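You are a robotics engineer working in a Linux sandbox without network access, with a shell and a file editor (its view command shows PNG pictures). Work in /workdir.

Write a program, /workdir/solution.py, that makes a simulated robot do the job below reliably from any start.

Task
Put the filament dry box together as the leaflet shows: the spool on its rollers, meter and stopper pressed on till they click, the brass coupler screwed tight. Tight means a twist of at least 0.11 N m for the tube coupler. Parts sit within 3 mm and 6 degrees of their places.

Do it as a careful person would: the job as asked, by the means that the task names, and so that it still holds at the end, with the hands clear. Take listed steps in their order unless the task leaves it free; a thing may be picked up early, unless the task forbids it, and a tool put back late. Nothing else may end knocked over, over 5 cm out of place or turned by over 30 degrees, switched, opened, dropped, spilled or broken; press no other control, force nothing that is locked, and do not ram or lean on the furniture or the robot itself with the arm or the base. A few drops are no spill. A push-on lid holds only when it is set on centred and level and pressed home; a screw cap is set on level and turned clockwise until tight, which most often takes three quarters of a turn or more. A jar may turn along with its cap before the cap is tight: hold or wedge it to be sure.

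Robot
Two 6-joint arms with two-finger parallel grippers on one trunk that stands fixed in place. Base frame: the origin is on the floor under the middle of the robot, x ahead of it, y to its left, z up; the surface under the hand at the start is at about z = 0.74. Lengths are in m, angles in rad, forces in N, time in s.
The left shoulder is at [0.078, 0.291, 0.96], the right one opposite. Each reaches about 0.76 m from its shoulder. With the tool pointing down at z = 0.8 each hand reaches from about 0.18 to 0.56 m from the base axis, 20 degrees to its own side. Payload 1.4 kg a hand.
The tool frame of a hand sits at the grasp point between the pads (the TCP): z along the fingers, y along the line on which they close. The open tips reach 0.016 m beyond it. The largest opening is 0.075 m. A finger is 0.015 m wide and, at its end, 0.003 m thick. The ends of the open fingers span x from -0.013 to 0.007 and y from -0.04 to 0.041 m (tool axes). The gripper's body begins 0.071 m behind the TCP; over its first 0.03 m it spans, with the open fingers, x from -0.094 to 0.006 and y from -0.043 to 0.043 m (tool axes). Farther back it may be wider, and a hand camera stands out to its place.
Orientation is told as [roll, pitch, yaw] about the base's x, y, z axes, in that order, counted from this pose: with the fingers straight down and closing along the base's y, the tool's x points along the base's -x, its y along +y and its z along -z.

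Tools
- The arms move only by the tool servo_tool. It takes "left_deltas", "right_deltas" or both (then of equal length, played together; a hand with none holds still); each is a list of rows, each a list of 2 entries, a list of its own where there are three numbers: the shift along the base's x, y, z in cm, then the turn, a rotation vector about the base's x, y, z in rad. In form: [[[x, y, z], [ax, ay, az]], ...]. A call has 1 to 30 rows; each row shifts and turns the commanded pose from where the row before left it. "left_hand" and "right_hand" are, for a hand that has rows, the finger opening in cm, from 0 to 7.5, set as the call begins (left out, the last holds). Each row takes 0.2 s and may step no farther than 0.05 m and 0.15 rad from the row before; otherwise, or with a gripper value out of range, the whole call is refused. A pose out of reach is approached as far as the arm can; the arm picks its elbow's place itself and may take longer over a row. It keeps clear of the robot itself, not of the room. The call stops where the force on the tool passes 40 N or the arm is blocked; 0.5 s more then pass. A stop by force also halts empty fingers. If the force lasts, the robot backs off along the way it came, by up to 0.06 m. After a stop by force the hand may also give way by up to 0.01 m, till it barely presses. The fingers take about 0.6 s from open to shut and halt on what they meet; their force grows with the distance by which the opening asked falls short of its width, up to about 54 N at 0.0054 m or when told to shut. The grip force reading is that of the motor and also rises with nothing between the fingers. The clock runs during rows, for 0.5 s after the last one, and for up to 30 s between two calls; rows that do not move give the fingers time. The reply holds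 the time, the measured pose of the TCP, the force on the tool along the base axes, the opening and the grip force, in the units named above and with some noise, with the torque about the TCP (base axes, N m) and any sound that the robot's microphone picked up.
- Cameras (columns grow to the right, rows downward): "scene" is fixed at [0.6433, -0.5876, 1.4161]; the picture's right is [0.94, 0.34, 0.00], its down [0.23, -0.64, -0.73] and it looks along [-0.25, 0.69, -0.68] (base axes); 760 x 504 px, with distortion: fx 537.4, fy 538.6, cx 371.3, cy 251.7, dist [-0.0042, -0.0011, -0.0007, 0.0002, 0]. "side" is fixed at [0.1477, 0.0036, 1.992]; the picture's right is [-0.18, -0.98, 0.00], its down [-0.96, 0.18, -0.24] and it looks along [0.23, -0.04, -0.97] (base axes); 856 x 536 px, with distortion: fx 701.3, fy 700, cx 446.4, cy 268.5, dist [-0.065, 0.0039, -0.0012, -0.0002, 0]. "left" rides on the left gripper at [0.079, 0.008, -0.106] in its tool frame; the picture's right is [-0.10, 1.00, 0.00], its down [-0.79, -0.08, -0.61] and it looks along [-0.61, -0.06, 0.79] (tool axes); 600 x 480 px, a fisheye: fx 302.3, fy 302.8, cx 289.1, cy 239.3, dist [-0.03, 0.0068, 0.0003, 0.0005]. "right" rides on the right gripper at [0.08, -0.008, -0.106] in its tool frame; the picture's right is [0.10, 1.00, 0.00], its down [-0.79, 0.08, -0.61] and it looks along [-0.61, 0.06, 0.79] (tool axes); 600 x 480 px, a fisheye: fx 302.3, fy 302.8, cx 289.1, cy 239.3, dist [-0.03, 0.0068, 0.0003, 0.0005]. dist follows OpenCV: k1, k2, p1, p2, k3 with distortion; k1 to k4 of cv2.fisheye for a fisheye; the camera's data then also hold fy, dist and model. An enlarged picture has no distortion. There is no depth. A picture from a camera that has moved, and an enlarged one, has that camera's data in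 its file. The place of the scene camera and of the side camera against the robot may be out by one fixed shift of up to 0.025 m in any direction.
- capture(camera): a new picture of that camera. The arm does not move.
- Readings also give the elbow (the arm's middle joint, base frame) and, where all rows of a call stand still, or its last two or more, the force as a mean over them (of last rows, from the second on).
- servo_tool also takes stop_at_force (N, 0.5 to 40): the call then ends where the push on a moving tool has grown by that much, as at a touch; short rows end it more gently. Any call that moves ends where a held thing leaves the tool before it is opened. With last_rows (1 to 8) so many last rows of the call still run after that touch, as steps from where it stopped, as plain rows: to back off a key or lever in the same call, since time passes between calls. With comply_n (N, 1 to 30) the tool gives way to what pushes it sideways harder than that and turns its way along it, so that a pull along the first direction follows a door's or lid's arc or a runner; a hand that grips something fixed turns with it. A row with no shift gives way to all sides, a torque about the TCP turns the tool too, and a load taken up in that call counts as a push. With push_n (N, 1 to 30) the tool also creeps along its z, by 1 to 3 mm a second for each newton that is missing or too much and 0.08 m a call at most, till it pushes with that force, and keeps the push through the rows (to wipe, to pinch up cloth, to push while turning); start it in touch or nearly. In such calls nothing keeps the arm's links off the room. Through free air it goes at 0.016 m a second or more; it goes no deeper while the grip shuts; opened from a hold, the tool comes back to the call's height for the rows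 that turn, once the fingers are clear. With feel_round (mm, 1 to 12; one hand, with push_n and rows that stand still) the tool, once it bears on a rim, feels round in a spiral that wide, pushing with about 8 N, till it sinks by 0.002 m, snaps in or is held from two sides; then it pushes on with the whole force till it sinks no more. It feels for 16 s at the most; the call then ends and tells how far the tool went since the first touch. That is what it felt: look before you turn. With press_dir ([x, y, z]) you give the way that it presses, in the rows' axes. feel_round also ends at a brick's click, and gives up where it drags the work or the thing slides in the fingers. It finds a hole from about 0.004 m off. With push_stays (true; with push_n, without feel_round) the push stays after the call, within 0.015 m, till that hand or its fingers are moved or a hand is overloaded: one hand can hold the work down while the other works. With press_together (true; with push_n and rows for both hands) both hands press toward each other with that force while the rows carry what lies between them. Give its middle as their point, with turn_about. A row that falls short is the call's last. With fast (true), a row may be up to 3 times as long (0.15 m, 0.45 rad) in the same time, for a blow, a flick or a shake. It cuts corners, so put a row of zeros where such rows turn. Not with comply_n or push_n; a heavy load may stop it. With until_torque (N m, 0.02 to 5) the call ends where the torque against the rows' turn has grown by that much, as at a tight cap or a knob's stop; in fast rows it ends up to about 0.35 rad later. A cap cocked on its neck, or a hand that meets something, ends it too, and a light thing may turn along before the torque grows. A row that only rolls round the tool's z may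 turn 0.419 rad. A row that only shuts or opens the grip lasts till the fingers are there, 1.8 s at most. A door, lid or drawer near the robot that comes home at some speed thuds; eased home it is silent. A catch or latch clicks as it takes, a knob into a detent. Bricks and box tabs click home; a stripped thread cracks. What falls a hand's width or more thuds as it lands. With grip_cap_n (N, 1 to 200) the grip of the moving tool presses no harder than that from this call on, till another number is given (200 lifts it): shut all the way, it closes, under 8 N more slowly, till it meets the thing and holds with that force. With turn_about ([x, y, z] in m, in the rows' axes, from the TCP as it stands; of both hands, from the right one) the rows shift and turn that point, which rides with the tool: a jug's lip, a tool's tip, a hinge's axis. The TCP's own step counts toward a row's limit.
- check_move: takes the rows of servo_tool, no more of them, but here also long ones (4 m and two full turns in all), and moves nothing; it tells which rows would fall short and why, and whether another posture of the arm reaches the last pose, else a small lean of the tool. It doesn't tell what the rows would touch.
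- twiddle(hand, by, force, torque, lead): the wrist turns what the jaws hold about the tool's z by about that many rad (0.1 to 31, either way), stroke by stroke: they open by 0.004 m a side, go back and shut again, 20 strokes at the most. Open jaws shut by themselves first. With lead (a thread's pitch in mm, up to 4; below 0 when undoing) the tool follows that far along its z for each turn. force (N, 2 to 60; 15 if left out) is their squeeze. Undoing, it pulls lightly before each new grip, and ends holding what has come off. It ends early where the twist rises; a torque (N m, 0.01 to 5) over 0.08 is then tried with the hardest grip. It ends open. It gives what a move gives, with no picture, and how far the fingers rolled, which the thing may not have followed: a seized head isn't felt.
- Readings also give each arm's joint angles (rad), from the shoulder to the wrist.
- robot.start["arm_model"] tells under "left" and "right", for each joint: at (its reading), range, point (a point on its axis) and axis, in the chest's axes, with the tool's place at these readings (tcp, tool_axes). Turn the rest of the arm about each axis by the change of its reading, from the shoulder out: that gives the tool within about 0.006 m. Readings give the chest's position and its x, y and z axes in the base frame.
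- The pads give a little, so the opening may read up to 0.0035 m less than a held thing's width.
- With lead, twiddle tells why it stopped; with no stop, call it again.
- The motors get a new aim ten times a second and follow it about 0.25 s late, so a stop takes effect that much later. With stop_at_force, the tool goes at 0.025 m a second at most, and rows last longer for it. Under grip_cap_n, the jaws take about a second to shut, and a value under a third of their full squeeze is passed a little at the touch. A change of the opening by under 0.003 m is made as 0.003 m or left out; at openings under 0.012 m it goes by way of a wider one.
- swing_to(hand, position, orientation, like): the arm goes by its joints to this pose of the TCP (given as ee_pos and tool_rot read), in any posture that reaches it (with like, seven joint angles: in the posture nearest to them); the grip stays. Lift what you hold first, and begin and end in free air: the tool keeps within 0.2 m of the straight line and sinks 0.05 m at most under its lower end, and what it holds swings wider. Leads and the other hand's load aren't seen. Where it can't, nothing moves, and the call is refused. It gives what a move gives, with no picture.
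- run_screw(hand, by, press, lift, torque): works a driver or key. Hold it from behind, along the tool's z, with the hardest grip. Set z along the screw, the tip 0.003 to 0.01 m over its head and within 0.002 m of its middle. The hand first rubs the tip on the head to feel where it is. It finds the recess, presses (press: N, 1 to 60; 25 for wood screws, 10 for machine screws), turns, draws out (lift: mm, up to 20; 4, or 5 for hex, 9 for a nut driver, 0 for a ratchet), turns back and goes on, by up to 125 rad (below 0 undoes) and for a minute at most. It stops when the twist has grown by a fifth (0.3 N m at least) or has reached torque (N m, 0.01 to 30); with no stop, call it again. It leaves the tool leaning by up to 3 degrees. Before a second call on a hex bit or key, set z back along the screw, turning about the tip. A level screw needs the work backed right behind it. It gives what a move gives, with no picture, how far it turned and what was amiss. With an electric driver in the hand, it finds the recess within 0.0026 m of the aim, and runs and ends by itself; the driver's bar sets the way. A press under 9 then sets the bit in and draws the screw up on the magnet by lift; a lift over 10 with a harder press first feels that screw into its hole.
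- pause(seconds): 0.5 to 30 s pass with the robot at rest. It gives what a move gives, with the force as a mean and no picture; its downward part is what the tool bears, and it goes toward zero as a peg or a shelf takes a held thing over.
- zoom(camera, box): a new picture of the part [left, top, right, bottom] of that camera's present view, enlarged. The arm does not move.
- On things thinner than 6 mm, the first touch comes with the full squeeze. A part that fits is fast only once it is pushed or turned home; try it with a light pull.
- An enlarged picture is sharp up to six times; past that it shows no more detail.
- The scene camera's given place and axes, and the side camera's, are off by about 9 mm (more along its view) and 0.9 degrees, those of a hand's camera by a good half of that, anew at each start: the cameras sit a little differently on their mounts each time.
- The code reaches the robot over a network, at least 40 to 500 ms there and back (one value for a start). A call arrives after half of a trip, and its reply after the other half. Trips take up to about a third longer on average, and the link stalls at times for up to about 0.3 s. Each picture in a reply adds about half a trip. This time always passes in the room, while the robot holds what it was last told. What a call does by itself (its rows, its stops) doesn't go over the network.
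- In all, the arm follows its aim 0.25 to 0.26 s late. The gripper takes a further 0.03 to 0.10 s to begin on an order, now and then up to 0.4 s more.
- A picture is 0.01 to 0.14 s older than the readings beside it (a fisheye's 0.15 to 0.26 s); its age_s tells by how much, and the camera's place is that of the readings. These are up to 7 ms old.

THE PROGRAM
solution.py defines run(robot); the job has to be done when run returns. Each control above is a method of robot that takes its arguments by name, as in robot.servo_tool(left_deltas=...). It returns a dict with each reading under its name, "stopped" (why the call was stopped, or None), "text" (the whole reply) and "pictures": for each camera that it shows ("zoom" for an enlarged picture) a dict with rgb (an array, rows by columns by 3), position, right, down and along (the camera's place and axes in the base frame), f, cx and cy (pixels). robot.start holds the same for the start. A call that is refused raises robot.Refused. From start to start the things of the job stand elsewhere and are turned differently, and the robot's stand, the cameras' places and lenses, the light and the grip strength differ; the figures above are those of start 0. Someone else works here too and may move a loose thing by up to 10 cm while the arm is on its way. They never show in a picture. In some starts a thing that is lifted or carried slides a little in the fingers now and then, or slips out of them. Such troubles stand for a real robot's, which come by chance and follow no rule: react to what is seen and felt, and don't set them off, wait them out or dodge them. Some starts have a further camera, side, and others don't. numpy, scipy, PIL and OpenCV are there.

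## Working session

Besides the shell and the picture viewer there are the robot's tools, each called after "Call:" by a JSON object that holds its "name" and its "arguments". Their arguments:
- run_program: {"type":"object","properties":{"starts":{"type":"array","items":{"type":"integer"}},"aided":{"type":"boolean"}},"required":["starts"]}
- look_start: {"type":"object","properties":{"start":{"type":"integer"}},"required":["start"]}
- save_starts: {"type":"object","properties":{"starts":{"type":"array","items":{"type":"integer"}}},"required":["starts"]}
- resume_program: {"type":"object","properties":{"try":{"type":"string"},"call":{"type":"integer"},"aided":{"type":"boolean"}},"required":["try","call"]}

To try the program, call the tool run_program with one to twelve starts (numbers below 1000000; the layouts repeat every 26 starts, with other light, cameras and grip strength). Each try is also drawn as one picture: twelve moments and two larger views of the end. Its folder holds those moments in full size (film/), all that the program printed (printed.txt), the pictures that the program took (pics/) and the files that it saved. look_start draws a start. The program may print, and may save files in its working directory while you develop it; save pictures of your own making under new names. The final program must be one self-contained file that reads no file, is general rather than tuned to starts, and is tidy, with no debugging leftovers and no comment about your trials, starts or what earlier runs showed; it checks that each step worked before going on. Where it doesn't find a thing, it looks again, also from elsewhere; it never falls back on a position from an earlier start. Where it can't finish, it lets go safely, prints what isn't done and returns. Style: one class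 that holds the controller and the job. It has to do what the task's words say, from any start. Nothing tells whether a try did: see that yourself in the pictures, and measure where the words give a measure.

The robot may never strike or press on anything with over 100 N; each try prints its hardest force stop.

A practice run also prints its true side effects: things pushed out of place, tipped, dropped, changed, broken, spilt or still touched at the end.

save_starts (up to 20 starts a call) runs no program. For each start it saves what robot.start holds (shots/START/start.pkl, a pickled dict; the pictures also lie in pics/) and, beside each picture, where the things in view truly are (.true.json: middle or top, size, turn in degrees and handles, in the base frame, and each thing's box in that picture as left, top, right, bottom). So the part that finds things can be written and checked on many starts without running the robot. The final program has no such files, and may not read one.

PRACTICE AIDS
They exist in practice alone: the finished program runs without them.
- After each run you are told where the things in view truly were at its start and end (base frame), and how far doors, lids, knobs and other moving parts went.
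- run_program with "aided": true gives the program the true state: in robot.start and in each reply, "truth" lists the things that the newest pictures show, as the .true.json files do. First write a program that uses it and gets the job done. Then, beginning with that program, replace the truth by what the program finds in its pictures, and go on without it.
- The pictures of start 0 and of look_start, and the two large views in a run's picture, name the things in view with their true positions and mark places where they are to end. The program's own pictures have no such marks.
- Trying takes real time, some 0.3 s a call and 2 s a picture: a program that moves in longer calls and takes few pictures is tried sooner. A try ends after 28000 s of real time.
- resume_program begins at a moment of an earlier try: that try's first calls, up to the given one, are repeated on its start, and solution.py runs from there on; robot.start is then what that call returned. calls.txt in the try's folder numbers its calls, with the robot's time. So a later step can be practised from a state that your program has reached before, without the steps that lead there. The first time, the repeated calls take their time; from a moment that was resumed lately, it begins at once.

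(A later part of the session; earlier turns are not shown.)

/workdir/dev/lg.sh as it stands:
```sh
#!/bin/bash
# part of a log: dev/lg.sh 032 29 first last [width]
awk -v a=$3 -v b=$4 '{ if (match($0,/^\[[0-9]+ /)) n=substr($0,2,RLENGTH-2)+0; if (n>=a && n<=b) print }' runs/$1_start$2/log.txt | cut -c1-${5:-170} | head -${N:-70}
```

View /workdir/runs/034_start55/film.png

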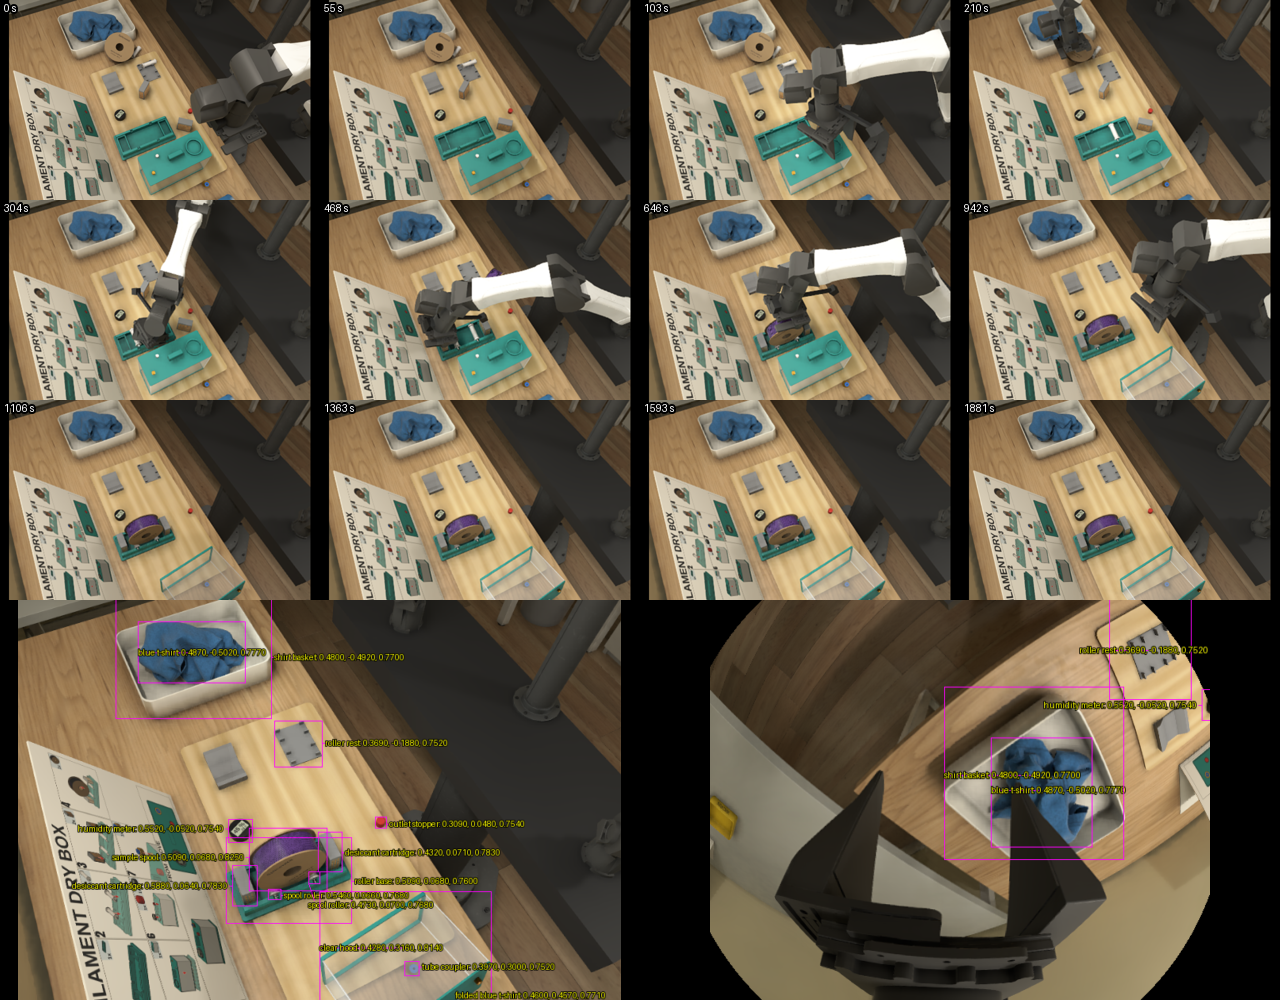

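View /workdir/runs/034_start47/film.png

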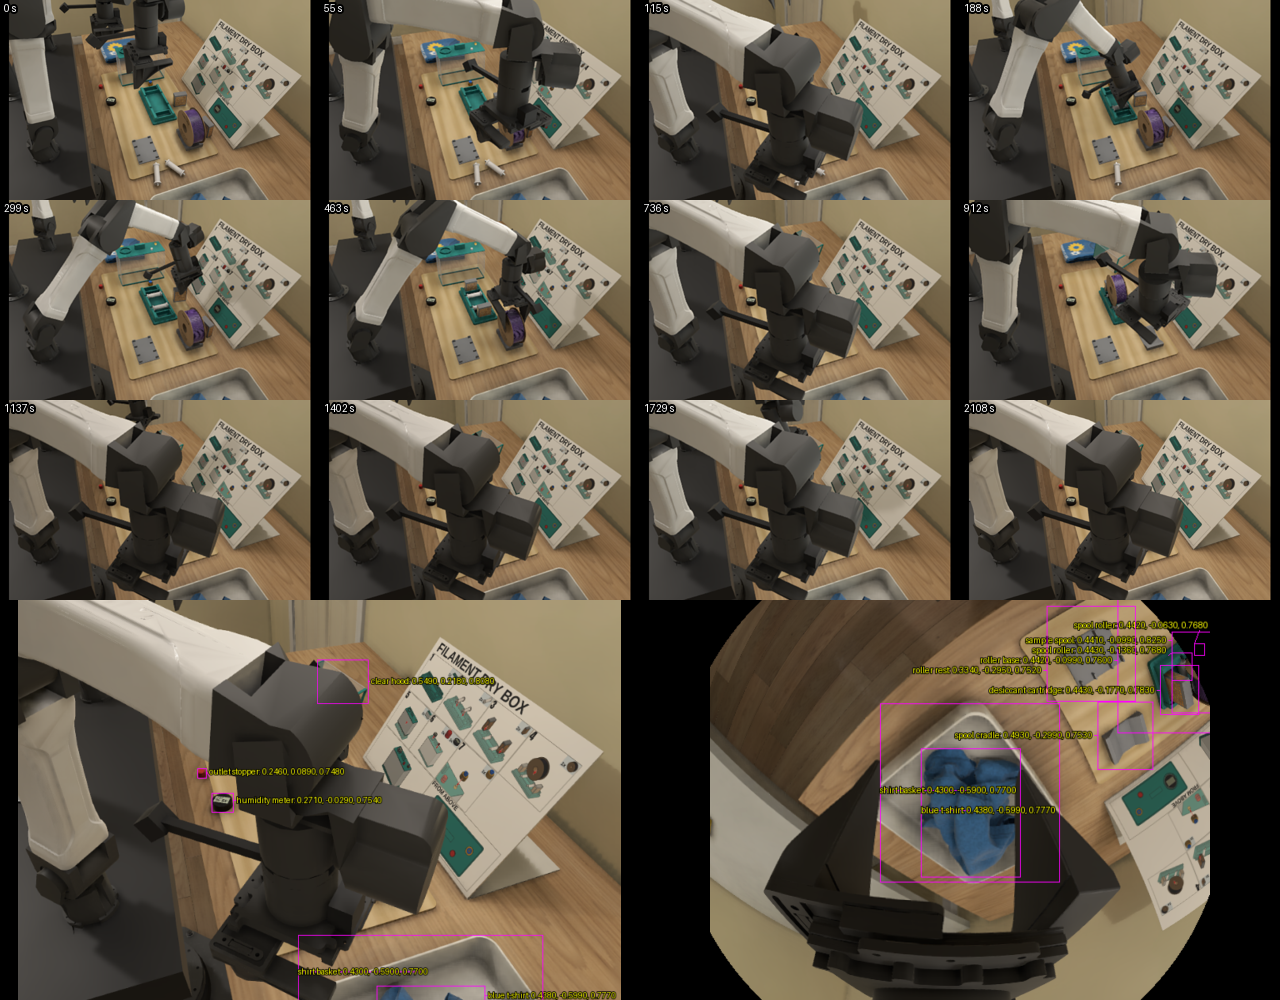

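```bash
cd /workdir && dev/lg.sh 034 47 237 256 200 | head -30; sed -n 388,397p runs/034_start55/calls.txt | cut -c1-900
```

```text
[237 544s]   refit base sup 0.39 seen 0.18 moved [ 0.3 -0.  -0.1 -0.5 -0.9 -1. ]
[237 544s]   refit cartridge 1 sup 0.35 seen 0.60 moved [  1.3  -0.7   0.2 -40.7   5.2   3.6]
[237 544s]   judge cartridge 1 seated [2.1 1.7] 2.3deg False 0.00 [([-78.0, 0.0, 37.5], 180.0, 0), ([78.0, 1.0, 37.5], 181.0, 0)]
[238 544s]   refit base sup 0.37 seen 0.13 moved [ 0.1 -0.2  0.5 -0.5  1.8 -0.2]
[238 544s]   refit cartridge 2 sup 0.40 seen 0.40 moved [  0.6   1.2   0.2  37.3   1.9 -11. ]
[238 544s]   judge cartridge 2 seated [2.3 1.6] 4.5deg False 0.00 [([-78.0, 0.0, 37.5], 180.0, 0), ([78.0, 1.0, 37.5], 181.0, 0)]
[239 544s]   refit base sup 0.38 seen 0.27 moved [ 0.5  0.1  0.2  0.4 -3.  -2.6]
[239 544s]   refit spool sup 0.57 seen 0.59 moved [ 0.5 -0.6  1.7  1.4 -7.3 -0.6]
[239 544s]   judge spool seated [1.  0.9] 0.5deg False 0.00 [([0.0, -1.0, 79.5], 1.0, 7)]
[239 544s] TAKE hood right cost 1.03 width 44 tilt 35 to base
[241 564s]   refit hood sup 0.48 seen 0.74 moved [ 0.3  1.6 -0.3  8.1 -2.1  5.4]
[242 568s]   settle [ 0.7  0.1 -0.2] -> [ 0.7  0.1 -0.2 -0.7 -4.4 -3.2] 0 steps
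[244 570s]   refit hood sup 0.44 seen 0.72 moved [-0.7  0.4  0.   2.8  2.3  0.5]
[249 588s]   settle [-2.4 -1.5 -3.1] -> [  2.9   2.3   1.3  26.1 -10.5  -4.1] 5 steps
[252 593s]   hold open 43.9 sup 0.45 seen 0.71 moved [ 0.2 -1.2  0.1  7.4  0.6 -1. ]
[253 601s]   !! ['heard: thud', 'stopped in row 8 (right hand): the held thing left the tool.']
Trying again: the hood slipped out of the fingers.
[254 603s] FIND hood [468.  146.3 909.9]
    cand hood 1 levels 3s [(7, 18, [421, 82, 744]), (7, 17, [458, 234, 745]), (4, 16, [419, 81, 737])]
    cand hood 4 levels 3s [(7, 18, [421, 82, 744]), (7, 17, [458, 234, 745]), (4, 16, [419, 81, 737])]
    cand hood 1 levels 2s [(4, 23, [525, 271, 742]), (4, 20, [473, 263, 738]), (4, 18, [477, 231, 740])]
    cand hood 6 levels 2s [(4, 23, [525, 271, 742]), (4, 20, [473, 263, 738]), (4, 18, [477, 231, 740])]
    cand hood 1 levels 3s [(5, 26, [524, 270, 744]), (3, 24, [490, 269, 741]), (3, 23, [478, 223, 746])]
    cand hood 6 levels 4s [(5, 26, [524, 270, 744]), (3, 24, [490, 269, 741]), (3, 23, [478, 223, 746])]
Trying again: the hood was not found.
388 765.7 s servo_tool
389 767.7 s servo_tool
390 767.9 s zoom
391 770.0 s servo_tool
392 772.4 s servo_tool
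393 772.6 s zoom
394 778.2 s servo_tool
395 779.1 s swing_to
396 781.6 s servo_tool
397 781.8 s capture
```

```bash
cd /workdir && cat src/i_hands.py
```

```text
    # ------------------------------------------------------------ choosing a grasp

    def effort(self, arm, tools, openings, solids, rise, margin=0.06):
        """Cost of each tool pose for coming in along the fingers and for lifting from there; inf where it can't be.

        Postures like those in which something has gone wrong cost more.
        """
        stops = [tools, tools @ shift(-Z * 0.02), tools @ shift(-Z * STANDOFF), shift(Z * rise / 2) @ tools, shift(Z * rise) @ tools]
        joints = joints_for(arm, np.array(stops))
        rooms, gap = joint_room(joints), np.full(len(tools), -1.0)
        for opening in np.unique(openings):
            chosen = (rooms.min(0) > margin) & (openings == opening) & (tools[:, 2, 2] < 0.1)
            if chosen.any():
                gaps = arm_clearance(arm, joints[:, chosen].reshape(-1, 6), hand_balls(opening), solids)
                gap[chosen] = gaps.reshape(len(stops), -1).min(0)
        cost = np.full(len(tools), np.inf)
        good = gap > (margin - 0.06) / 15
        eyes, spots = (stops[2][good] @ arm.mount)[:, :3, 3], tools[good, :3, 3]
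        blind = 0.8 * ~in_sight(eyes, spots + Z * 0.015, solids) + 3 * ~in_sight(eyes, spots - Z * 0.02, BODY)
        tilt = np.arccos(np.clip(-tools[good, 2, 2], -1, 1))
        cost[good] = (tilt ** 2 + 10 * np.maximum(tilt - 0.88, 0) + 2 * tools[good, 2, 1] ** 2 + blind
                      + 4 * np.maximum(0.25 - rooms[0, good], 0) + 5 * np.maximum(0.16 - rooms.min(0)[good], 0)
                      + 120 * np.maximum(0.006 - gap[good], 0) + np.maximum(1.2 - joints[0, good, 2], 0)
                      + sum(np.exp(-length((joints[0, good] - mishap) / 0.4) ** 2) for mishap in arm.mishaps))
        return cost

    def best_turns(self, arm, thing, frames, grips, stage, solids, margin=0.06):
        """For each grip, the least cost of having a part so in one of some frames, and the pose that has it.

        stage is "take", "seat" or "screw". Screwing costs less where the hand can turn on for long.
        """
        poses = np.concatenate([frame @ thing.kind.turns for frame in frames])
        tools = poses[None] @ grips.tools[:, None]
        openings = np.minimum(grips.widths + SPARE / (2 if stage == "seat" else 1), OPEN)
        rise = {"seat": thing.kind.looks[0], "screw": 0.005}.get(stage, max(LIFT, self.depth_in_seat(thing, frames[0])))
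        costs = self.effort(arm, tools.reshape(-1, 4, 4), np.repeat(openings, len(poses)), solids, rise, margin)
        costs = costs.reshape(tools.shape[:2])
        if stage == "screw":
            steps = np.cumprod([np.isfinite(np.roll(costs, k, 1)) for k in range(1, STROKE + 1)], 0).sum(0)
            costs = np.where(steps > 1, costs + STROKE / np.maximum(steps, 1), np.inf)
        return costs.min(1), poses[costs.argmin(1)]

    def depth_in_seat(self, thing, frame):
        """How far a part in some pose has to go up to be clear of its seat."""
        offsets = [(frame - seat)[:3, 3] for seat in self.free_seats(thing)[1]]
        return max([0] + [thing.kind.looks[0] - offset[2] for offset in offsets if length(offset[:2]) < 0.04 and offset[2] > -0.03])

    def access(self, thing, frames, stage):
        """For each arm and each grip of a part, the cost of having it so in one of some frames, and the best pose."""
        both = [self.best_turns(arm, thing, frames, thing.kind.grips, stage, self.obstacles(thing)) for arm in self.arms]
        return Record(costs=np.array([costs for costs, _ in both]) + thing.kind.grips.costs / 2, poses=[poses for _, poses in both])

    def grounded(self, thing, frame=None):
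        """A thing's pose, or another one for it, raised if it would reach into what it lies on."""
        frame = thing.pose if frame is None else frame
        corners = carry(frame, thing.kind.shape.corners)
        return shift(Z * np.clip(np.max(np.where(self.on_board(corners), BOARD, TABLE) - corners[:, 2]), 0, 0.008)) @ frame

    def on_board(self, points, border=0.002):
        return (np.abs(carry(inverse(self.board.pose), points)[..., :2]) < self.board.kind.solids[0].half[:2] - border).all(-1)

    def joined(self, thing, taking, setting, carrier):
        """The cheapest way to take a part and to set it down with one grip."""
        costs = taking.costs + setting.costs
        arm, k = np.unravel_index(costs.argmin(), costs.shape)
        return Record(thing=thing, arm=self.arms[arm], cost=costs[arm, k], width=thing.kind.grips.widths[k], carrier=carrier,
                      grip=inverse(self.grounded(thing)) @ taking.poses[arm][k] @ thing.kind.grips.tools[k],
                      seat=inverse(carrier.pose) @ setting.poses[arm][k])

    def places_aside(self, thing, *avoided, targets=HANDY):
        """Poses in which a part can stand on bare places of the board, near some targets but away from some things."""
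        spots = carry(self.board.pose, block(np.arange(-0.27, 0.28, 0.015), np.arange(-0.135, 0.14, 0.015), (0.006,)))
        solids = self.obstacles(thing)[len(FURNITURE) + len(self.unseen) + 1:]
        apart = np.min([length(spots - other.pose[:3, 3]) for other in (self.things["base"], *avoided)], 0)
        places, nearly_upright = [], thing.pose[2, 2] > np.cos(18 * DEG)
        as_it_lies = yawed(45, 360, pose(thing.pose[:3, :3])) if nearly_upright and targets is ALL_OVER else []
        for rest in thing.kind.stands + as_it_lies:
            rest = shift(-Z * carry(rest, thing.kind.shape.corners)[:, 2].min()) @ rest
            centres, radii = carry(rest, thing.kind.balls[:, :3]), thing.kind.balls[:, 3]
            outline, low = spots[:, None] + centres * [1, 1, 0] + Z * 0.008, centres[:, 2] - radii < 0.01
            room = np.min([(distance_to(solid, outline) - radii).min(1) for solid in solids], 0)
            usable = (room > 0.015) & self.on_board(outline[:, low], radii[low, None] + 0.004).all(1)
            for target in targets:
                merit = np.minimum(room, 0.06) + 0.5 * np.minimum(apart, 0.17) - 0.1 * len(targets) * length(spots[:, :2] - target)
                place = shift(spots[np.where(usable, merit, -9).argmax()]) @ rest
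                if usable.any() and not any(np.allclose(place, other, atol=0.04) for other in places):
                    places.append(place)
        return places

    def handy_seats(self, thing):
        """The free seats of a part; the hood's only the way round in which the coupler will be easy enough to turn."""
        seats, coupler, costs = self.free_seats(thing)[1], self.things["coupler"], []
        if thing.name != "hood":
            return seats
        for seat in seats:
            with self.supposing({"hood": seat}):
                costs.append(self.access(coupler, self.free_seats(coupler)[1], "screw").costs.min())
        return [seat for seat, cost in zip(seats, costs) if cost <= max(min(costs) + 0.2, HARD_TO_TURN)]

    def own_move(self, thing, targets=HANDY):
        """The cheapest way to start a part toward its seat: straight there, or to a place where it can be grasped anew."""
        carrier = self.free_seats(thing)[0]
        taking, seating = self.access(thing, [self.grounded(thing)], "take"), self.access(thing, self.handy_seats(thing), "seat")
        plans = [self.joined(thing, taking, seating, carrier)]
        if plans[0].cost > 1.5 * DETOUR and np.isfinite(taking.costs.min() + seating.costs.min()):
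            stages = [self.access(thing, [place], "take") for place in self.places_aside(thing, targets=targets)
                      if length(between(place, thing.pose) * np.repeat([1, 0.1], 3)) > 0.03]
            onward = [(stage.costs + seating.costs).min() + DETOUR for stage in stages]
            for stage, cost in zip(stages, onward):
                plans.append(self.joined(thing, taking, stage, self.board))
                plans[-1].cost += min(cost, *((stage.costs + other.costs).min() + DETOUR + rest for other, rest in zip(stages, onward)))
        return cheapest(plans)

    @contextlib.contextmanager
    def supposing(self, poses):
        """Plan as if some things had other poses, given by their names."""
        real = {name: self.things[name].pose for name in poses}
        for name in poses:
            self.things[name].pose = poses[name]
        try:
            yield
        finally:
            for name in poses:
                self.things[name].pose = real[name]

    def cost_if(self, thing, poses):
        with self.supposing(poses):
            return self.own_move(thing).cost

    def making_way(self, other, thing, poses):
        """The move of a loose part to the place where it best lets a part be fitted, with some poses supposed by then."""
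        taking = self.access(other, [self.grounded(other)], "take")
        places = self.places_aside(other, thing, other) if np.isfinite(taking.costs.min()) else []
        plans = sorted((self.joined(other, taking, self.access(other, [place], "take"), self.board) for place in places),
                       key=lambda plan: plan.cost)[:8]
        for plan in plans:
            if np.isfinite(plan.cost):
                plan.cost += self.cost_if(thing, {**poses, other.name: self.board.pose @ plan.seat})
        return cheapest(plans)

    def clearing(self, thing):
        """A move that takes one of one or two loose parts out of the way of another."""
        ends = [frame[:2, 3] for frame in (thing.pose, *self.free_seats(thing)[1])]
        near = [other for other in self.things.values() if other is not thing and other.kind.name in SEATS and other.carrier is None
                and length(ends - other.pose[:2, 3]).min() < 0.15 + other.kind.size / 2]
        for count in (1, 2):
            plans = []
            for group in itertools.combinations(near, count):
                gone = {other.name: shift(-Z) @ other.pose for other in group}
                if np.isfinite(self.cost_if(thing, gone)):
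                    plans += [self.making_way(other, thing, gone) for other in group]
            if np.isfinite(cheapest(plans).cost):
                break
        return cheapest(plans)

    def fetching(self):
        """A move that takes a small part out from behind the base, if the finished box would be badly in its way."""
        finished = {name: self.free_seats(self.things[name])[1][0] for name in PARTS if name not in FASTENED}
        hood_seats = self.handy_seats(self.things["hood"])
        for thing in (self.things[name] for name in FASTENED):
            later = min(self.cost_if(thing, {**finished, "hood": seat}) for seat in hood_seats)
            if later > DETOUR:
                plan = self.making_way(thing, thing, finished)
                if plan.cost + DETOUR / 2 < later:
                    return plan
        return cheapest([])

    def plan(self, thing):
        """The next move that brings a part nearer to being home."""
        if thing.carrier:
            gripping = self.access(thing, [thing.pose], "screw")
            ways = [lambda: self.joined(thing, gripping, gripping, thing.carrier)]
        else:
            ways = [self.fetching] * (thing.name not in FASTENED)
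            ways += [lambda: self.own_move(thing), lambda: self.clearing(thing), lambda: self.own_move(thing, ALL_OVER)]
        for way in ways:
            plan = way()
            if np.isfinite(plan.cost):
                return plan
        raise self.missing(thing, "can't be grasped as it seems to lie")

    # ------------------------------------------------------------ taking and setting down

    def grasp(self, plan):
        """Shut the fingers on a part as planned."""
        arm, thing = plan.arm, plan.thing
        self.choose(arm)
        self.travel(arm, joints_for(arm, self.grounded(thing) @ plan.grip @ shift(-Z * STANDOFF)), min(plan.width + SPARE, OPEN))
        if not self.examine(arm, thing):
            raise Trouble(f"the {thing.name} lies otherwise than it seemed")
        arm.engaged = True
        self.glide(arm, thing.pose @ plan.grip @ shift(-Z * 0.022))
        self.settle(arm, thing.pose @ plan.grip @ shift(-Z * 0.022), within=(2 * MM, 4 * MM, 0.04), tries=3)
        self.glide(arm, thing.pose @ plan.grip, 0.006, fine=True)
        self.refit(thing, self.close_up(arm, thing), (0.0015, 0.03))
        self.settle(arm, thing.pose @ plan.grip, within=(1.8 * MM, 1.5 * MM, 0.05), tries=5)
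        self.clasp(arm, thing, plan.width, plan.grip)

    def lift(self, arm):
        depth = self.depth_in_seat(arm.held, arm.held.pose)
        self.back_off(arm, Z * (depth if depth > 0.005 else LIFT))
        arm.engaged = False
        self.check_hold(arm)

    def clasp(self, arm, thing, width, grip):
        """Shut the fingers on a part: the pads centre it and turn it square to their faces."""
        self.grip(arm, 0, grip_cap_n=thing.kind.squeeze)
        if abs(arm.opening - width + MM) > 4 * MM:
            raise self.missing(thing, "was missed by the fingers")
        seen, planned = inverse(true_tool(arm)) @ thing.pose, inverse(grip)
        square = pose(swing(seen[:3, :3] @ planned[1, :3], Y)) @ shift(-PAD) @ seen
        arm.held, arm.width, arm.load, arm.origin = thing, arm.opening, thing.kind.weight, true_tool(arm)
        arm.grasp = shift(PAD + Y * (planned[1, 3] - square[1, 3])) @ square

    def check_hold(self, arm):
        """See how the part sits in the fingers now: it can slide between the pads and swivel on them."""
        thing = arm.held
        view = self.close_up(arm, thing)
        tool = true_tool(arm, view.joints)
        lever = np.eye(6)
        lever[:3, 3:] = np.cross(np.eye(3), arm.grasp[:3, 3] - PAD).T
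        motions = (np.kron(np.eye(2), tool[:3, :3]) @ lever)[:, [0, 2, 1, 3, 4, 5]]
        slides = np.r_[np.outer([0, 0.005, 0.01, 0.015], -motions[2, :2]), 0.004 * ring(6)]
        steps = np.c_[slides, [0] * 4 + [0.15, -0.15] * 3] @ motions[:, [0, 1, 4]].T
        found = self.best_fit(thing, view, tool @ arm.grasp, motions * [0.0015, 0.0015, 0.0005, 0.01, 0.03, 0.015],
                              motions * [0.003, 0.003, 0.0005, 0.015, 0.1, 0.02], steps, 3, PLAIN)
        if found.support >= SURE:
            arm.grasp, thing.pose = inverse(tool) @ found.pose, found.pose

    def pose_for(self, arm, frames, stage):
        """Of some frames and their like, the one that the held part can best be brought to; aside it may be askew."""
        for swivel in [0] * bool(frames) + [-ASKEW, ASKEW] * (bool(frames) and stage == "take"):
            tool = inverse(arm.grasp) @ shift(PAD) @ spin(Y * swivel) @ shift(-PAD)
            held = Record(tools=tool[None], widths=np.array([arm.width]))
            costs, poses = self.best_turns(arm, arm.held, frames, held, stage, self.obstacles(), 0.012)
            if np.isfinite(costs[0]):
                return self.grounded(arm.held, poses[0] @ tool @ arm.grasp)
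        raise NoWay(f"the {arm.held.name} can't be set down from this grasp")

    @staticmethod
    def over(arm, frame, height):
        """The tool's pose that holds its part at a height over a frame."""
        return shift(Z * height) @ frame @ inverse(arm.grasp)

    def compare(self, arm, carrier, seat):
        """Look at the held part and at its seat."""
        self.check_hold(arm)
        view = self.look_at(arm, (carrier.pose @ seat)[:3, 3], 0.05 + arm.held.kind.size / 3)
        if not self.track(carrier, view) and not arm.engaged:
            raise self.missing(carrier)

    @staticmethod
    def foot_of(arm):
        """The middle of the held part's lowest level, in the tool frame."""
        thing = arm.held
        middle = carry(thing.pose, thing.kind.shape.centre)
        return carry(inverse(true_tool(arm)), np.r_[middle[:2], carry(thing.pose, thing.kind.shape.corners)[:, 2].min()])

    def height_over(self, arm, frame):
        return arm.held.pose[2, 3] - frame[2, 3]

    def dip(self, arm, carrier, seat):
        """Line the held part up just over its seat's rim till the pictures show it so, and take it just under the rim.

        That last move is made by the shoulder alone, which keeps it on course.
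        """
        rim = arm.held.kind.rim
        for tolerance in np.array([0.7, 0.9, 0.9, 1.1, 1.3, 1.5]) * MM:
            self.compare(arm, carrier, seat)
            foot = self.foot_of(arm)
            fall = tool_slopes(arm, arm.joints, carry(true_tool(arm), foot))[:3, 1]
            hover = shift(fall / fall[2] * HOVER) @ self.over(arm, carrier.pose @ seat, rim)
            if not self.settle(arm, hover, foot, (tolerance, 2.5 * MM, 0.04), 5, fall):
                break
        step = (rim - 0.003 - self.height_over(arm, carrier.pose @ seat)) / fall[2]
        self.drive(arm, arm.joints + np.outer([0.5, 1], np.eye(6)[1] * step), fine=True, free=False)

    def lower(self, arm, frame, beyond=0.004):
        """Let the held part down toward a frame in short steps, till it is there or bears on something."""
        withheld = 0
        while withheld < np.clip(self.height_over(arm, frame), 0.003, 0.006):
            before = self.height_over(arm, frame)
            step = min(0.006, before + beyond)
            if step < 0.003:
                break
            with contextlib.suppress(NoWay):
                self.glide(arm, self.over(arm, frame, before - step), 0.0031, fine=True, free=False)
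            withheld = max(0, withheld + 0.8 * step - before + self.height_over(arm, frame))

    def bear_down(self, arm):
        """Press straight down with the fingertips, harder and harder, till something snaps in."""
        start, lead = true_tool(arm), np.zeros(6)
        for force in PRESSING:
            if "snap" in self.heard:
                break
            sunk = (carry(true_tool(arm), TIPS) - carry(start, TIPS)) * Z
            joints = joints_for(arm, shift(sunk) @ start)
            lead = lead + 0.5 * (joints - arm.joints)
            goal = joints + lead + self.give(arm, joints, TIPS, -Z * force)
            with contextlib.suppress(Bump):
                self.send(arm, [*strides(arm.command, goal, 0.002 * force), goal, goal])

    def release(self, arm, spare=SPARE / 2):
        """Let go without a jolt, and draw the hand back."""
        arm.load = 0.0
        self.relax(arm)
        arm.held, arm.engaged = None, False
        self.grip(arm, arm.opening + spare)
        self.back_off(arm, -true_tool(arm)[:3, 2] * STANDOFF)

    def back_off(self, arm, step):
        """Shift the tool by as much of a step as the arm can."""
        for share in (1, 0.75, 0.5, 0.25):
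            with contextlib.suppress(NoWay):
                return self.glide(arm, shift(step * share) @ true_tool(arm), 0.006)

    def put_aside(self, arm, place):
        """Stand the held part on a place."""
        thing = arm.held
        self.travel(arm, joints_for(arm, self.over(arm, place, max(LIFT, self.depth_in_seat(thing, place)))))
        self.check_hold(arm)
        self.glide(arm, self.over(arm, place, 0.008), 0.006)
        self.lower(arm, place, 0.01)
        self.release(arm, SPARE)
        self.examine(arm, thing)
```

```bash
cd /workdir && cat src/g_control.py
```

```text
# ---------------------------------------------------------------- the robot and its job

OPEN = 0.075
STRIDE = np.array([0.07, 0.07, 0.08, 0.1, 0.1, 0.13])      # joint travel in one row
PADDING = 0.015                                            # clearance kept on the way
STANDOFF = 0.045                                           # from here the fingers come straight in on a part
LIFT = 0.03                                                # a part is raised this far before it is carried off
SPARE = 0.02                                               # the fingers open this much wider than a part
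STROKE = 22                                                # steps of ten degrees in a full stroke of the wrist
ATTEMPTS = 10                                              # for each part
HARD_TO_TURN = 2.5                                         # cost of screwing that is worth turning the hood round for
DETOUR = 2.0                                               # cost of putting a part down on its way
LIKELY = 0.55                                              # least score of a thing that is searched for
SURE, CLEAR, PLAIN = 0.22, 0.45, 0.6                       # shares of edges found: the least that counts, good, very good
GLIMPSE = 0.1                                              # a view with less of a thing's edges can't tell that it is gone
OFF_LEVEL = 0.005                                          # how far a level thing may seem to lean
ASTRAY = (0.019, 0.09)                                     # a hand that stays so far from its aim has met something
ASKEW = 8 * DEG                                            # a part that is put aside this much off its stand rights itself
HOVER = 0.003                                              # a part is last lined up this far over the rim of its seat
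HANDY = list(itertools.product([0.36], (-0.15, 0, 0.15)))                      # near these places parts are put aside
ALL_OVER = list(itertools.product((0.28, 0.42), np.arange(-0.4, 0.3, 0.1)))    # and near these if that is of no use


class Trouble(Exception):
    """A step that can't be done as things stand."""


class Bump(Trouble):
    """A touch where none was expected."""


class NoWay(Trouble):
    """A place that an arm can't get to."""


def new_thing(name, frame):
    """carrier: the thing in whose seat it sits; fast: whether it is snapped or screwed home; turned: how far, so far."""
    return Record(name=name, kind=KINDS[name.split()[0]], pose=frame, carrier=None, fast=False, turned=0.0)


def is_home(thing):
    return thing.carrier is not None and (thing.fast or thing.kind.name not in FASTENED)


def is_bound(thing):
    """Whether a part can't have shifted on its carrier."""
    return thing.fast or thing.turned > 0.3


def is_level(thing):
    return thing.name == "base" or thing.name == "hood" and thing.carrier is not None and thing.pose[2, 2] > np.cos(3 * DEG)


def unseat(thing):
    thing.carrier, thing.fast, thing.turned = None, False, 0.0


def top_of(thing):
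    return carry(thing.pose, Z * thing.kind.shape.high[2])


def cheapest(plans):
    return min(plans, key=lambda plan: plan.cost, default=Record(cost=np.inf))


def rides_on(thing, carrier):
    return thing.carrier is not None and (thing.carrier is carrier or rides_on(thing.carrier, carrier))


class DryBoxJob:
    def __init__(self, robot):
        self.robot = robot
        self.random = np.random.default_rng(0)
        self.heard = ""
        self.arms = [self.new_arm(name, side) for name, side in (("left", 1), ("right", -1))]
        self.things, self.lost, self.board = {}, [], None
        self.unseen = UNSEEN
        self.sightings, self.views = [], []
        self.read(robot.start)

    # ------------------------------------------------------------ moving

    def new_arm(self, name, side):
        start = self.robot.start
        points, picture = start["arm_model"][name]["point"], start["pictures"][name]
        foot = shift(np.add(start["chest position"], [*points[0][:2], points[1][2]]))
        tool = self.reported_tool(start, name)
        mount = inverse(tool) @ lens_pose(picture)
        return Record(name=name, side=side, foot=foot, errors=np.zeros(len(ERROR_SPREAD)), held=None,
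                      command=solve_joints(inverse(foot) @ tool), play=FRICTION_LAG.copy(),
                      sense=np.zeros(6), load=0.0, engaged=False, adrift=False, mishaps=[],
                      lens={key: picture[key] for key in ("f", "fy", "cx", "cy", "dist", "model")},
                      size=np.array(picture["rgb"].shape[1::-1]), reported_mount=mount, mount=mount, tones=[])

    @staticmethod
    def reported_tool(reply, name):
        rotation = Rotation.from_euler("xyz", reply[name + "_tool_rot"]).as_matrix() @ np.diag([-1, 1, -1])
        return pose(rotation, reply[name + "_ee_pos"])

    def read(self, reply):
        self.reply = reply
        self.heard += reply.get("text", "")
        for arm in self.arms:
            arm.reading = solve_joints(inverse(arm.foot) @ self.reported_tool(reply, arm.name))
            arm.joints = arm.reading - BACKLASH * np.tanh((arm.command - arm.reading) / 0.003)
            if arm.held is not None:
                arm.held.pose = true_tool(arm) @ arm.grasp
            arm.opening = reply[arm.name + "_opening"]
            arm.force = np.array(reply.get(arm.name + "_mean force", reply[arm.name + "_ft_force"]))
            arm.torque = np.array(reply[arm.name + "_wrist_torque"])

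    def send(self, arm, commands, **options):
        """Play joint commands as rows of the servo."""
        rows, last = [], link_frames(arm.command)[-1]
        for command, tool in zip(commands, link_frames(np.array(commands))[-1]):
            step, last = between(last, tool), tool
            parts = int(max(length(step[:3]) / 0.048, length(step[3:]) / 0.145)) + 1
            rows += [(command, [list(step[:3] * 100 / parts), list(step[3:] / parts)])] * parts
        for k in range(0, len(rows), 30):
            try:
                reply = self.robot.servo_tool(**{arm.name + "_deltas": [row for _, row in rows[k:k + 30]]}, **options)
            except self.robot.Refused as refusal:
                raise NoWay(f"a move of the {arm.name} arm was refused ({refusal})") from refusal
            arm.command = rows[k:k + 30][-1][0]
            self.read(reply)
            stopped = reply["stopped"] or ("out of reach" if "out of reach" in reply["text"] else "")
            if stopped:
                for each in self.arms:
                    each.adrift = True
                self.regain(arm)
            if arm.held is not None and arm.opening < arm.width - 4 * MM:
                thing, arm.held, arm.load = arm.held, None, 0.0
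                raise self.missing(thing, "slipped out of the fingers")
            if stopped:
                arm.engaged = True
                raise Bump(f"the {arm.name} arm was stopped ({stopped})")

    def missing(self, thing, how="is not where it was"):
        """Note that a thing has to be looked for, after what it is bound to; returns the trouble to raise."""
        self.lost += [thing.carrier] * is_bound(thing) + [thing]
        return Trouble(f"the {thing.name} {how}")

    def regain(self, arm):
        """After a stop the servo's aim is unknown: set it anew to where the arm stands."""
        arm.command, arm.sense, arm.adrift = arm.reading, np.zeros(6), False
        with contextlib.suppress(self.robot.Refused):
            self.read(self.robot.swing_to(hand=arm.name, position=self.reply[arm.name + "_ee_pos"],
                                          orientation=self.reply[arm.name + "_tool_rot"],
                                          like=self.reply[arm.name + "_joint angles"]))

    @staticmethod
    def give(arm, joints, point, force):
        """How far the joints' aim has to lead them for the tool to exert a force at a point of its frame."""
        return tool_slopes(arm, joints, carry(true_tool(arm, joints), point))[:3].T @ force / STIFFNESS

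    def slack(self, arm, joints):
        """The lead of the joints' aim at which they bear the load and their friction is idle."""
        if arm.held is None:
            return np.zeros(6)
        return self.give(arm, joints, carry(arm.grasp, arm.held.kind.shape.centre), Z * arm.load)

    def drive(self, arm, path, fine=False, free=True, **options):
        """Take the links along a path of joint angles, leading each joint by its friction lag.

        On a fine move a joint that keeps its direction keeps its lag. In free air the lag that is left at the end
        refines what is known of the friction.
        """
        path = np.array(path)
        moving = np.abs(path - arm.joints).max(0) > (1e-4 if fine else 0.002)
        commands, before, lag, earlier = [arm.command], arm.joints, arm.command - arm.joints, arm.sense
        for joints in path:
            arm.sense = np.where(moving & (np.abs(joints - before) > 1e-5), np.sign(joints - before), arm.sense)
            lead = np.where(fine & (arm.sense == earlier), lag, self.slack(arm, joints) + friction_lag(arm, joints))
            commands.append(np.where(moving, joints + lead, commands[-1]))
            before = joints
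        self.send(arm, commands[1:] + commands[-1:] * 2, **options)
        astray, strain = (length(between(true_tool(arm), true_tool(arm, aim)).reshape(2, 3)) / ASTRAY
                          for aim in (before, arm.command - self.slack(arm, before)))
        if free and astray.max() > 1 and strain.max() > 0.7:
            self.regain(arm)
            arm.engaged = True
            raise Bump(f"the {arm.name} hand met something")
        if free and not fine:
            arm.play = arm.play + 0.2 * np.clip(before - arm.joints, -0.01, 0.01) * moving * arm.sense

    def glide(self, arm, goal, pace=0.012, **options):
        """Take the tool to a pose along a straight line, by so many metres a row."""
        start = true_tool(arm)
        step = between(start, goal)
        count = int(max(length(step[:3]), length(step[3:]) * 0.2) / pace) + 1
        path = joints_for(arm, np.array([nudged(start, step * k / count) for k in range(count + 1)]))
        if joint_room(path[1:]).min() < np.clip(joint_room(path[0]), -0.02, 0.005):
            raise NoWay(f"the {arm.name} arm doesn't reach there")
        self.drive(arm, path[1:] - path[0] + arm.joints, **options)

    def settle(self, arm, goal, point=PAD, within=(0.7 * MM, 2 * MM, 0.03), tries=6, fall=Z):
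        """Bring a point of the tool to its place at a goal, within a level, a vertical and an angular tolerance.

        The level error is what would be left at the goal's height, going there along fall. Every joint that moves
        adds scatter, the more if it turns back, so only those move that are worth it. Returns whether any did.
        """
        weigh = np.eye(6)
        weigh[:2, 2] = -fall[:2] / fall[2]
        weigh /= np.repeat(within, [2, 1, 3])[:, None]
        for done in range(tries):
            tool = true_tool(arm)
            error = weigh @ np.r_[carry(goal, point) - carry(tool, point), between(tool, goal)[3:]]
            slopes = weigh @ tool_slopes(arm, arm.joints, carry(tool, point))
            options = []
            for chosen in itertools.product((0, 1), repeat=6):
                used = slopes * chosen
                step = np.linalg.solve(used.T @ used + np.eye(6) * 400, used.T @ error)
                scatter = np.where(step * arm.sense > 0, 0.0012, 0.0028) * length(used.T)
                options.append((length(np.r_[error - used @ step, scatter]), step))
            step = min(options, key=lambda option: option[0])[1]
            if length(error) < 1 or not step.any():
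                return done > 0
            self.drive(arm, [arm.joints + step], fine=True)
        return True

    def relax(self, arm):
        """Take the strain out of an arm that touches something."""
        arm.sense = np.zeros(6)
        self.send(arm, [arm.joints + self.slack(arm, arm.joints)] * 2)

    def grip(self, arm, opening, **options):
        self.send(arm, [arm.command], **{arm.name + "_hand": min(opening, OPEN) * 100}, **options)

    def obstacles(self, *excepted):
        solids = FURNITURE + self.unseen + (placed(self.board.kind.solids, self.board.pose) if self.board else [])
        sought = self.lost[:1] if self.unseen else []
        for thing in self.things.values():
            if all(thing is not other for other in [*excepted, *sought, *(arm.held for arm in self.arms)]):
                solids = solids + placed(thing.kind.solids, thing.pose)
        return solids

    def balls_of(self, arm, opening=None):
        """The hand and what it holds, as balls in the tool frame."""
        balls = hand_balls(arm.opening if opening is None else opening)
        if arm.held is None:
            return balls
        load = arm.held.kind.balls
        return np.r_[balls, np.c_[carry(arm.grasp, load[:, :3]), load[:, 3]]]

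    def route(self, arm, goal, balls):
        """Joint waypoints of a short clear way to a goal; a part is carried low."""
        def clear(origins, targets):
            path = origins[:, None] + (targets - origins)[:, None] * np.linspace(0, 1, 15)[1:, None]
            gone = [np.abs(path - end).max(-1) for end in (start, goal)]
            needed = np.minimum(padding, np.minimum(ends[0] + 0.06 * gone[0], ends[1] + 0.06 * gone[1]) - MM)
            return (arm_clearance(arm, path.reshape(-1, 6), balls, solids).reshape(needed.shape) >= needed).all(1)

        def passable(way):
            marks = np.concatenate([way[:1]] + [strides(a, b, 0.5) for a, b in zip(way, way[1:])])
            return clear(marks[:-1], marks[1:]).all()

        def cost(way):
            height = 0 if arm.held is None else true_tool(arm, np.array(way))[:, 2, 3].max()
            return (np.abs(np.diff(way, axis=0)) / STRIDE).max(1).sum() + len(way) + 100 * height

        if joint_room(goal) < 0:
            raise NoWay(f"the {arm.name} arm doesn't reach there")
        solids, start = self.obstacles(), arm.joints
        ends = arm_clearance(arm, np.array([start, goal]), balls, solids)
        for padding in (PADDING, PADDING, 0.7 * PADDING, 0.7 * PADDING):
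            if passable([start, goal]):
                return [goal]
            first, last = (self.raised_from(arm, end, balls, solids, clear) for end in (start, goal))
            ways = sorted([[start, a, goal] for a in (*first, *last)] + [[start, a, b, goal] for a in first for b in last], key=cost)
            for way in ways[:40] + ways[40::len(ways) // 120 + 1]:
                if passable(way):
                    return way[1:]
        raise NoWay(f"no clear way for the {arm.name} arm")

    def raised_from(self, arm, end, balls, solids, clear):
        """Postures above a posture that can be reached from it in one clear move."""
        tool = true_tool(arm, end)
        heights = self.random.uniform(0.01, max(0.05, 1.12 - tool[2, 3]), 300)
        steps = self.random.normal(size=(300, 6)) * heights[:, None] * [0.35, 0.35, 0, 1, 1, 1] + heights[:, None] * np.r_[Z, 0, 0, 0]
        joints = joints_for(arm, np.array([nudged(tool, step) for step in steps]))
        joints = joints[joint_room(joints) > 0.06][:80]
        joints = joints[arm_clearance(arm, joints, balls, solids) > PADDING][:30]
        return joints[clear(np.tile(end, (len(joints), 1)), joints)] if len(joints) else joints

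    def travel(self, arm, goal, opening=None):
        """Go to a posture by a clear way, easing in and out of each leg."""
        if arm.adrift:
            self.regain(arm)
        way = [arm.joints] + self.route(arm, goal, self.balls_of(arm, max(arm.opening, opening or 0)))
        path = []
        for start, end in zip(way, way[1:]):
            count = int(1.3 * (np.abs(end - start) / STRIDE).max()) + 2
            shares = np.arange(1, count + 1) / count
            path += list(start + (end - start) * (shares - 0.6 * np.sin(2 * np.pi * shares) / (2 * np.pi))[:, None])
        self.drive(arm, path, **({} if opening is None else {arm.name + "_hand": opening * 100}))

    def park(self, arm):
        tool = standing([0.25, 0.5 * arm.side, 0.985], arm.side * 45 * DEG) @ spin(Y * np.pi)
        goal = joints_for(arm, tool)
        if np.abs(goal - arm.joints).max() > 0.15:
            self.travel(arm, goal)

    def nearest_first(self, frame):
        return sorted(self.arms, key=lambda arm: -arm.side * frame[1, 3])

    def choose(self, arm):
        """Make room for one arm to work."""
        self.park(self.arms[arm is self.arms[0]])

    # ------------------------------------------------------------ looking

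    def picture(self, arm, box=None):
        """A view from a hand's camera, whole or enlarged."""
        reply = self.robot.capture(camera=arm.name) if box is None else self.robot.zoom(camera=arm.name, box=box)
        picture = reply["pictures"][arm.name if box is None else "zoom"]
        tone = wood_tone(picture["rgb"]) if box is None or not arm.tones else None
        if tone is not None and self.board is None:
            arm.tones.append(tone)
        lens = arm.lens if box is None else {key: picture[key] for key in ("f", "cx", "cy")}
        return self.posed(Record(rgb=picture["rgb"], lens=lens, arm=arm, joints=arm.joints, opening=arm.opening))

    @staticmethod
    def posed(view):
        """The view with its camera's pose and colour balance as they are known by now."""
        tool = true_tool(view.arm, view.joints)
        view.pose, view.cache = tool @ view.arm.mount, {}
        view.blockers = [(fingers_shape(round(view.opening, 3)), tool), (PALM, tool), (STAND, np.eye(4))]
        view.tone = np.median(view.arm.tones or [np.full(3, 5.1)], 0).astype(np.float32)
        return view

    def look_at(self, arm, point, radius):
        """An enlarged view of the ball around a point."""
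        local = carry(inverse(true_tool(arm) @ arm.mount), point)
        half = np.clip(arm.lens["f"] * np.arcsin(min(1, radius / length(local))), 50, 200)
        middle = np.clip(project(arm.lens, local), half, arm.size - half)
        return self.picture(arm, [int(value) for value in np.r_[middle - half, middle + half]])

    def sight_fingers(self, arm, views):
        """Find how the camera really sits on the hand from pictures of the open fingers; returns how well they show it."""
        for view in views:
            view.pose, view.blockers = arm.reported_mount, [(PALM, np.eye(4))]
        starts = block((-6, 0, 6), (-6, 0, 6), (-12, 0, 12)) * MM @ arm.reported_mount[:3, :3].T
        found = max((fit(fingers_shape(OPEN), shift(start), views, [0.006] * 6, (8, 5, 3, 2, 1, 0.7), 300, np.eye(4))
                     for start in starts), key=lambda each: each.support)
        found = fit(fingers_shape(OPEN), found.pose, views, [0.006] * 6, (2, 1, 0.7), prior=np.eye(4))
        arm.mount = inverse(found.pose) @ arm.reported_mount
        return found.support
```

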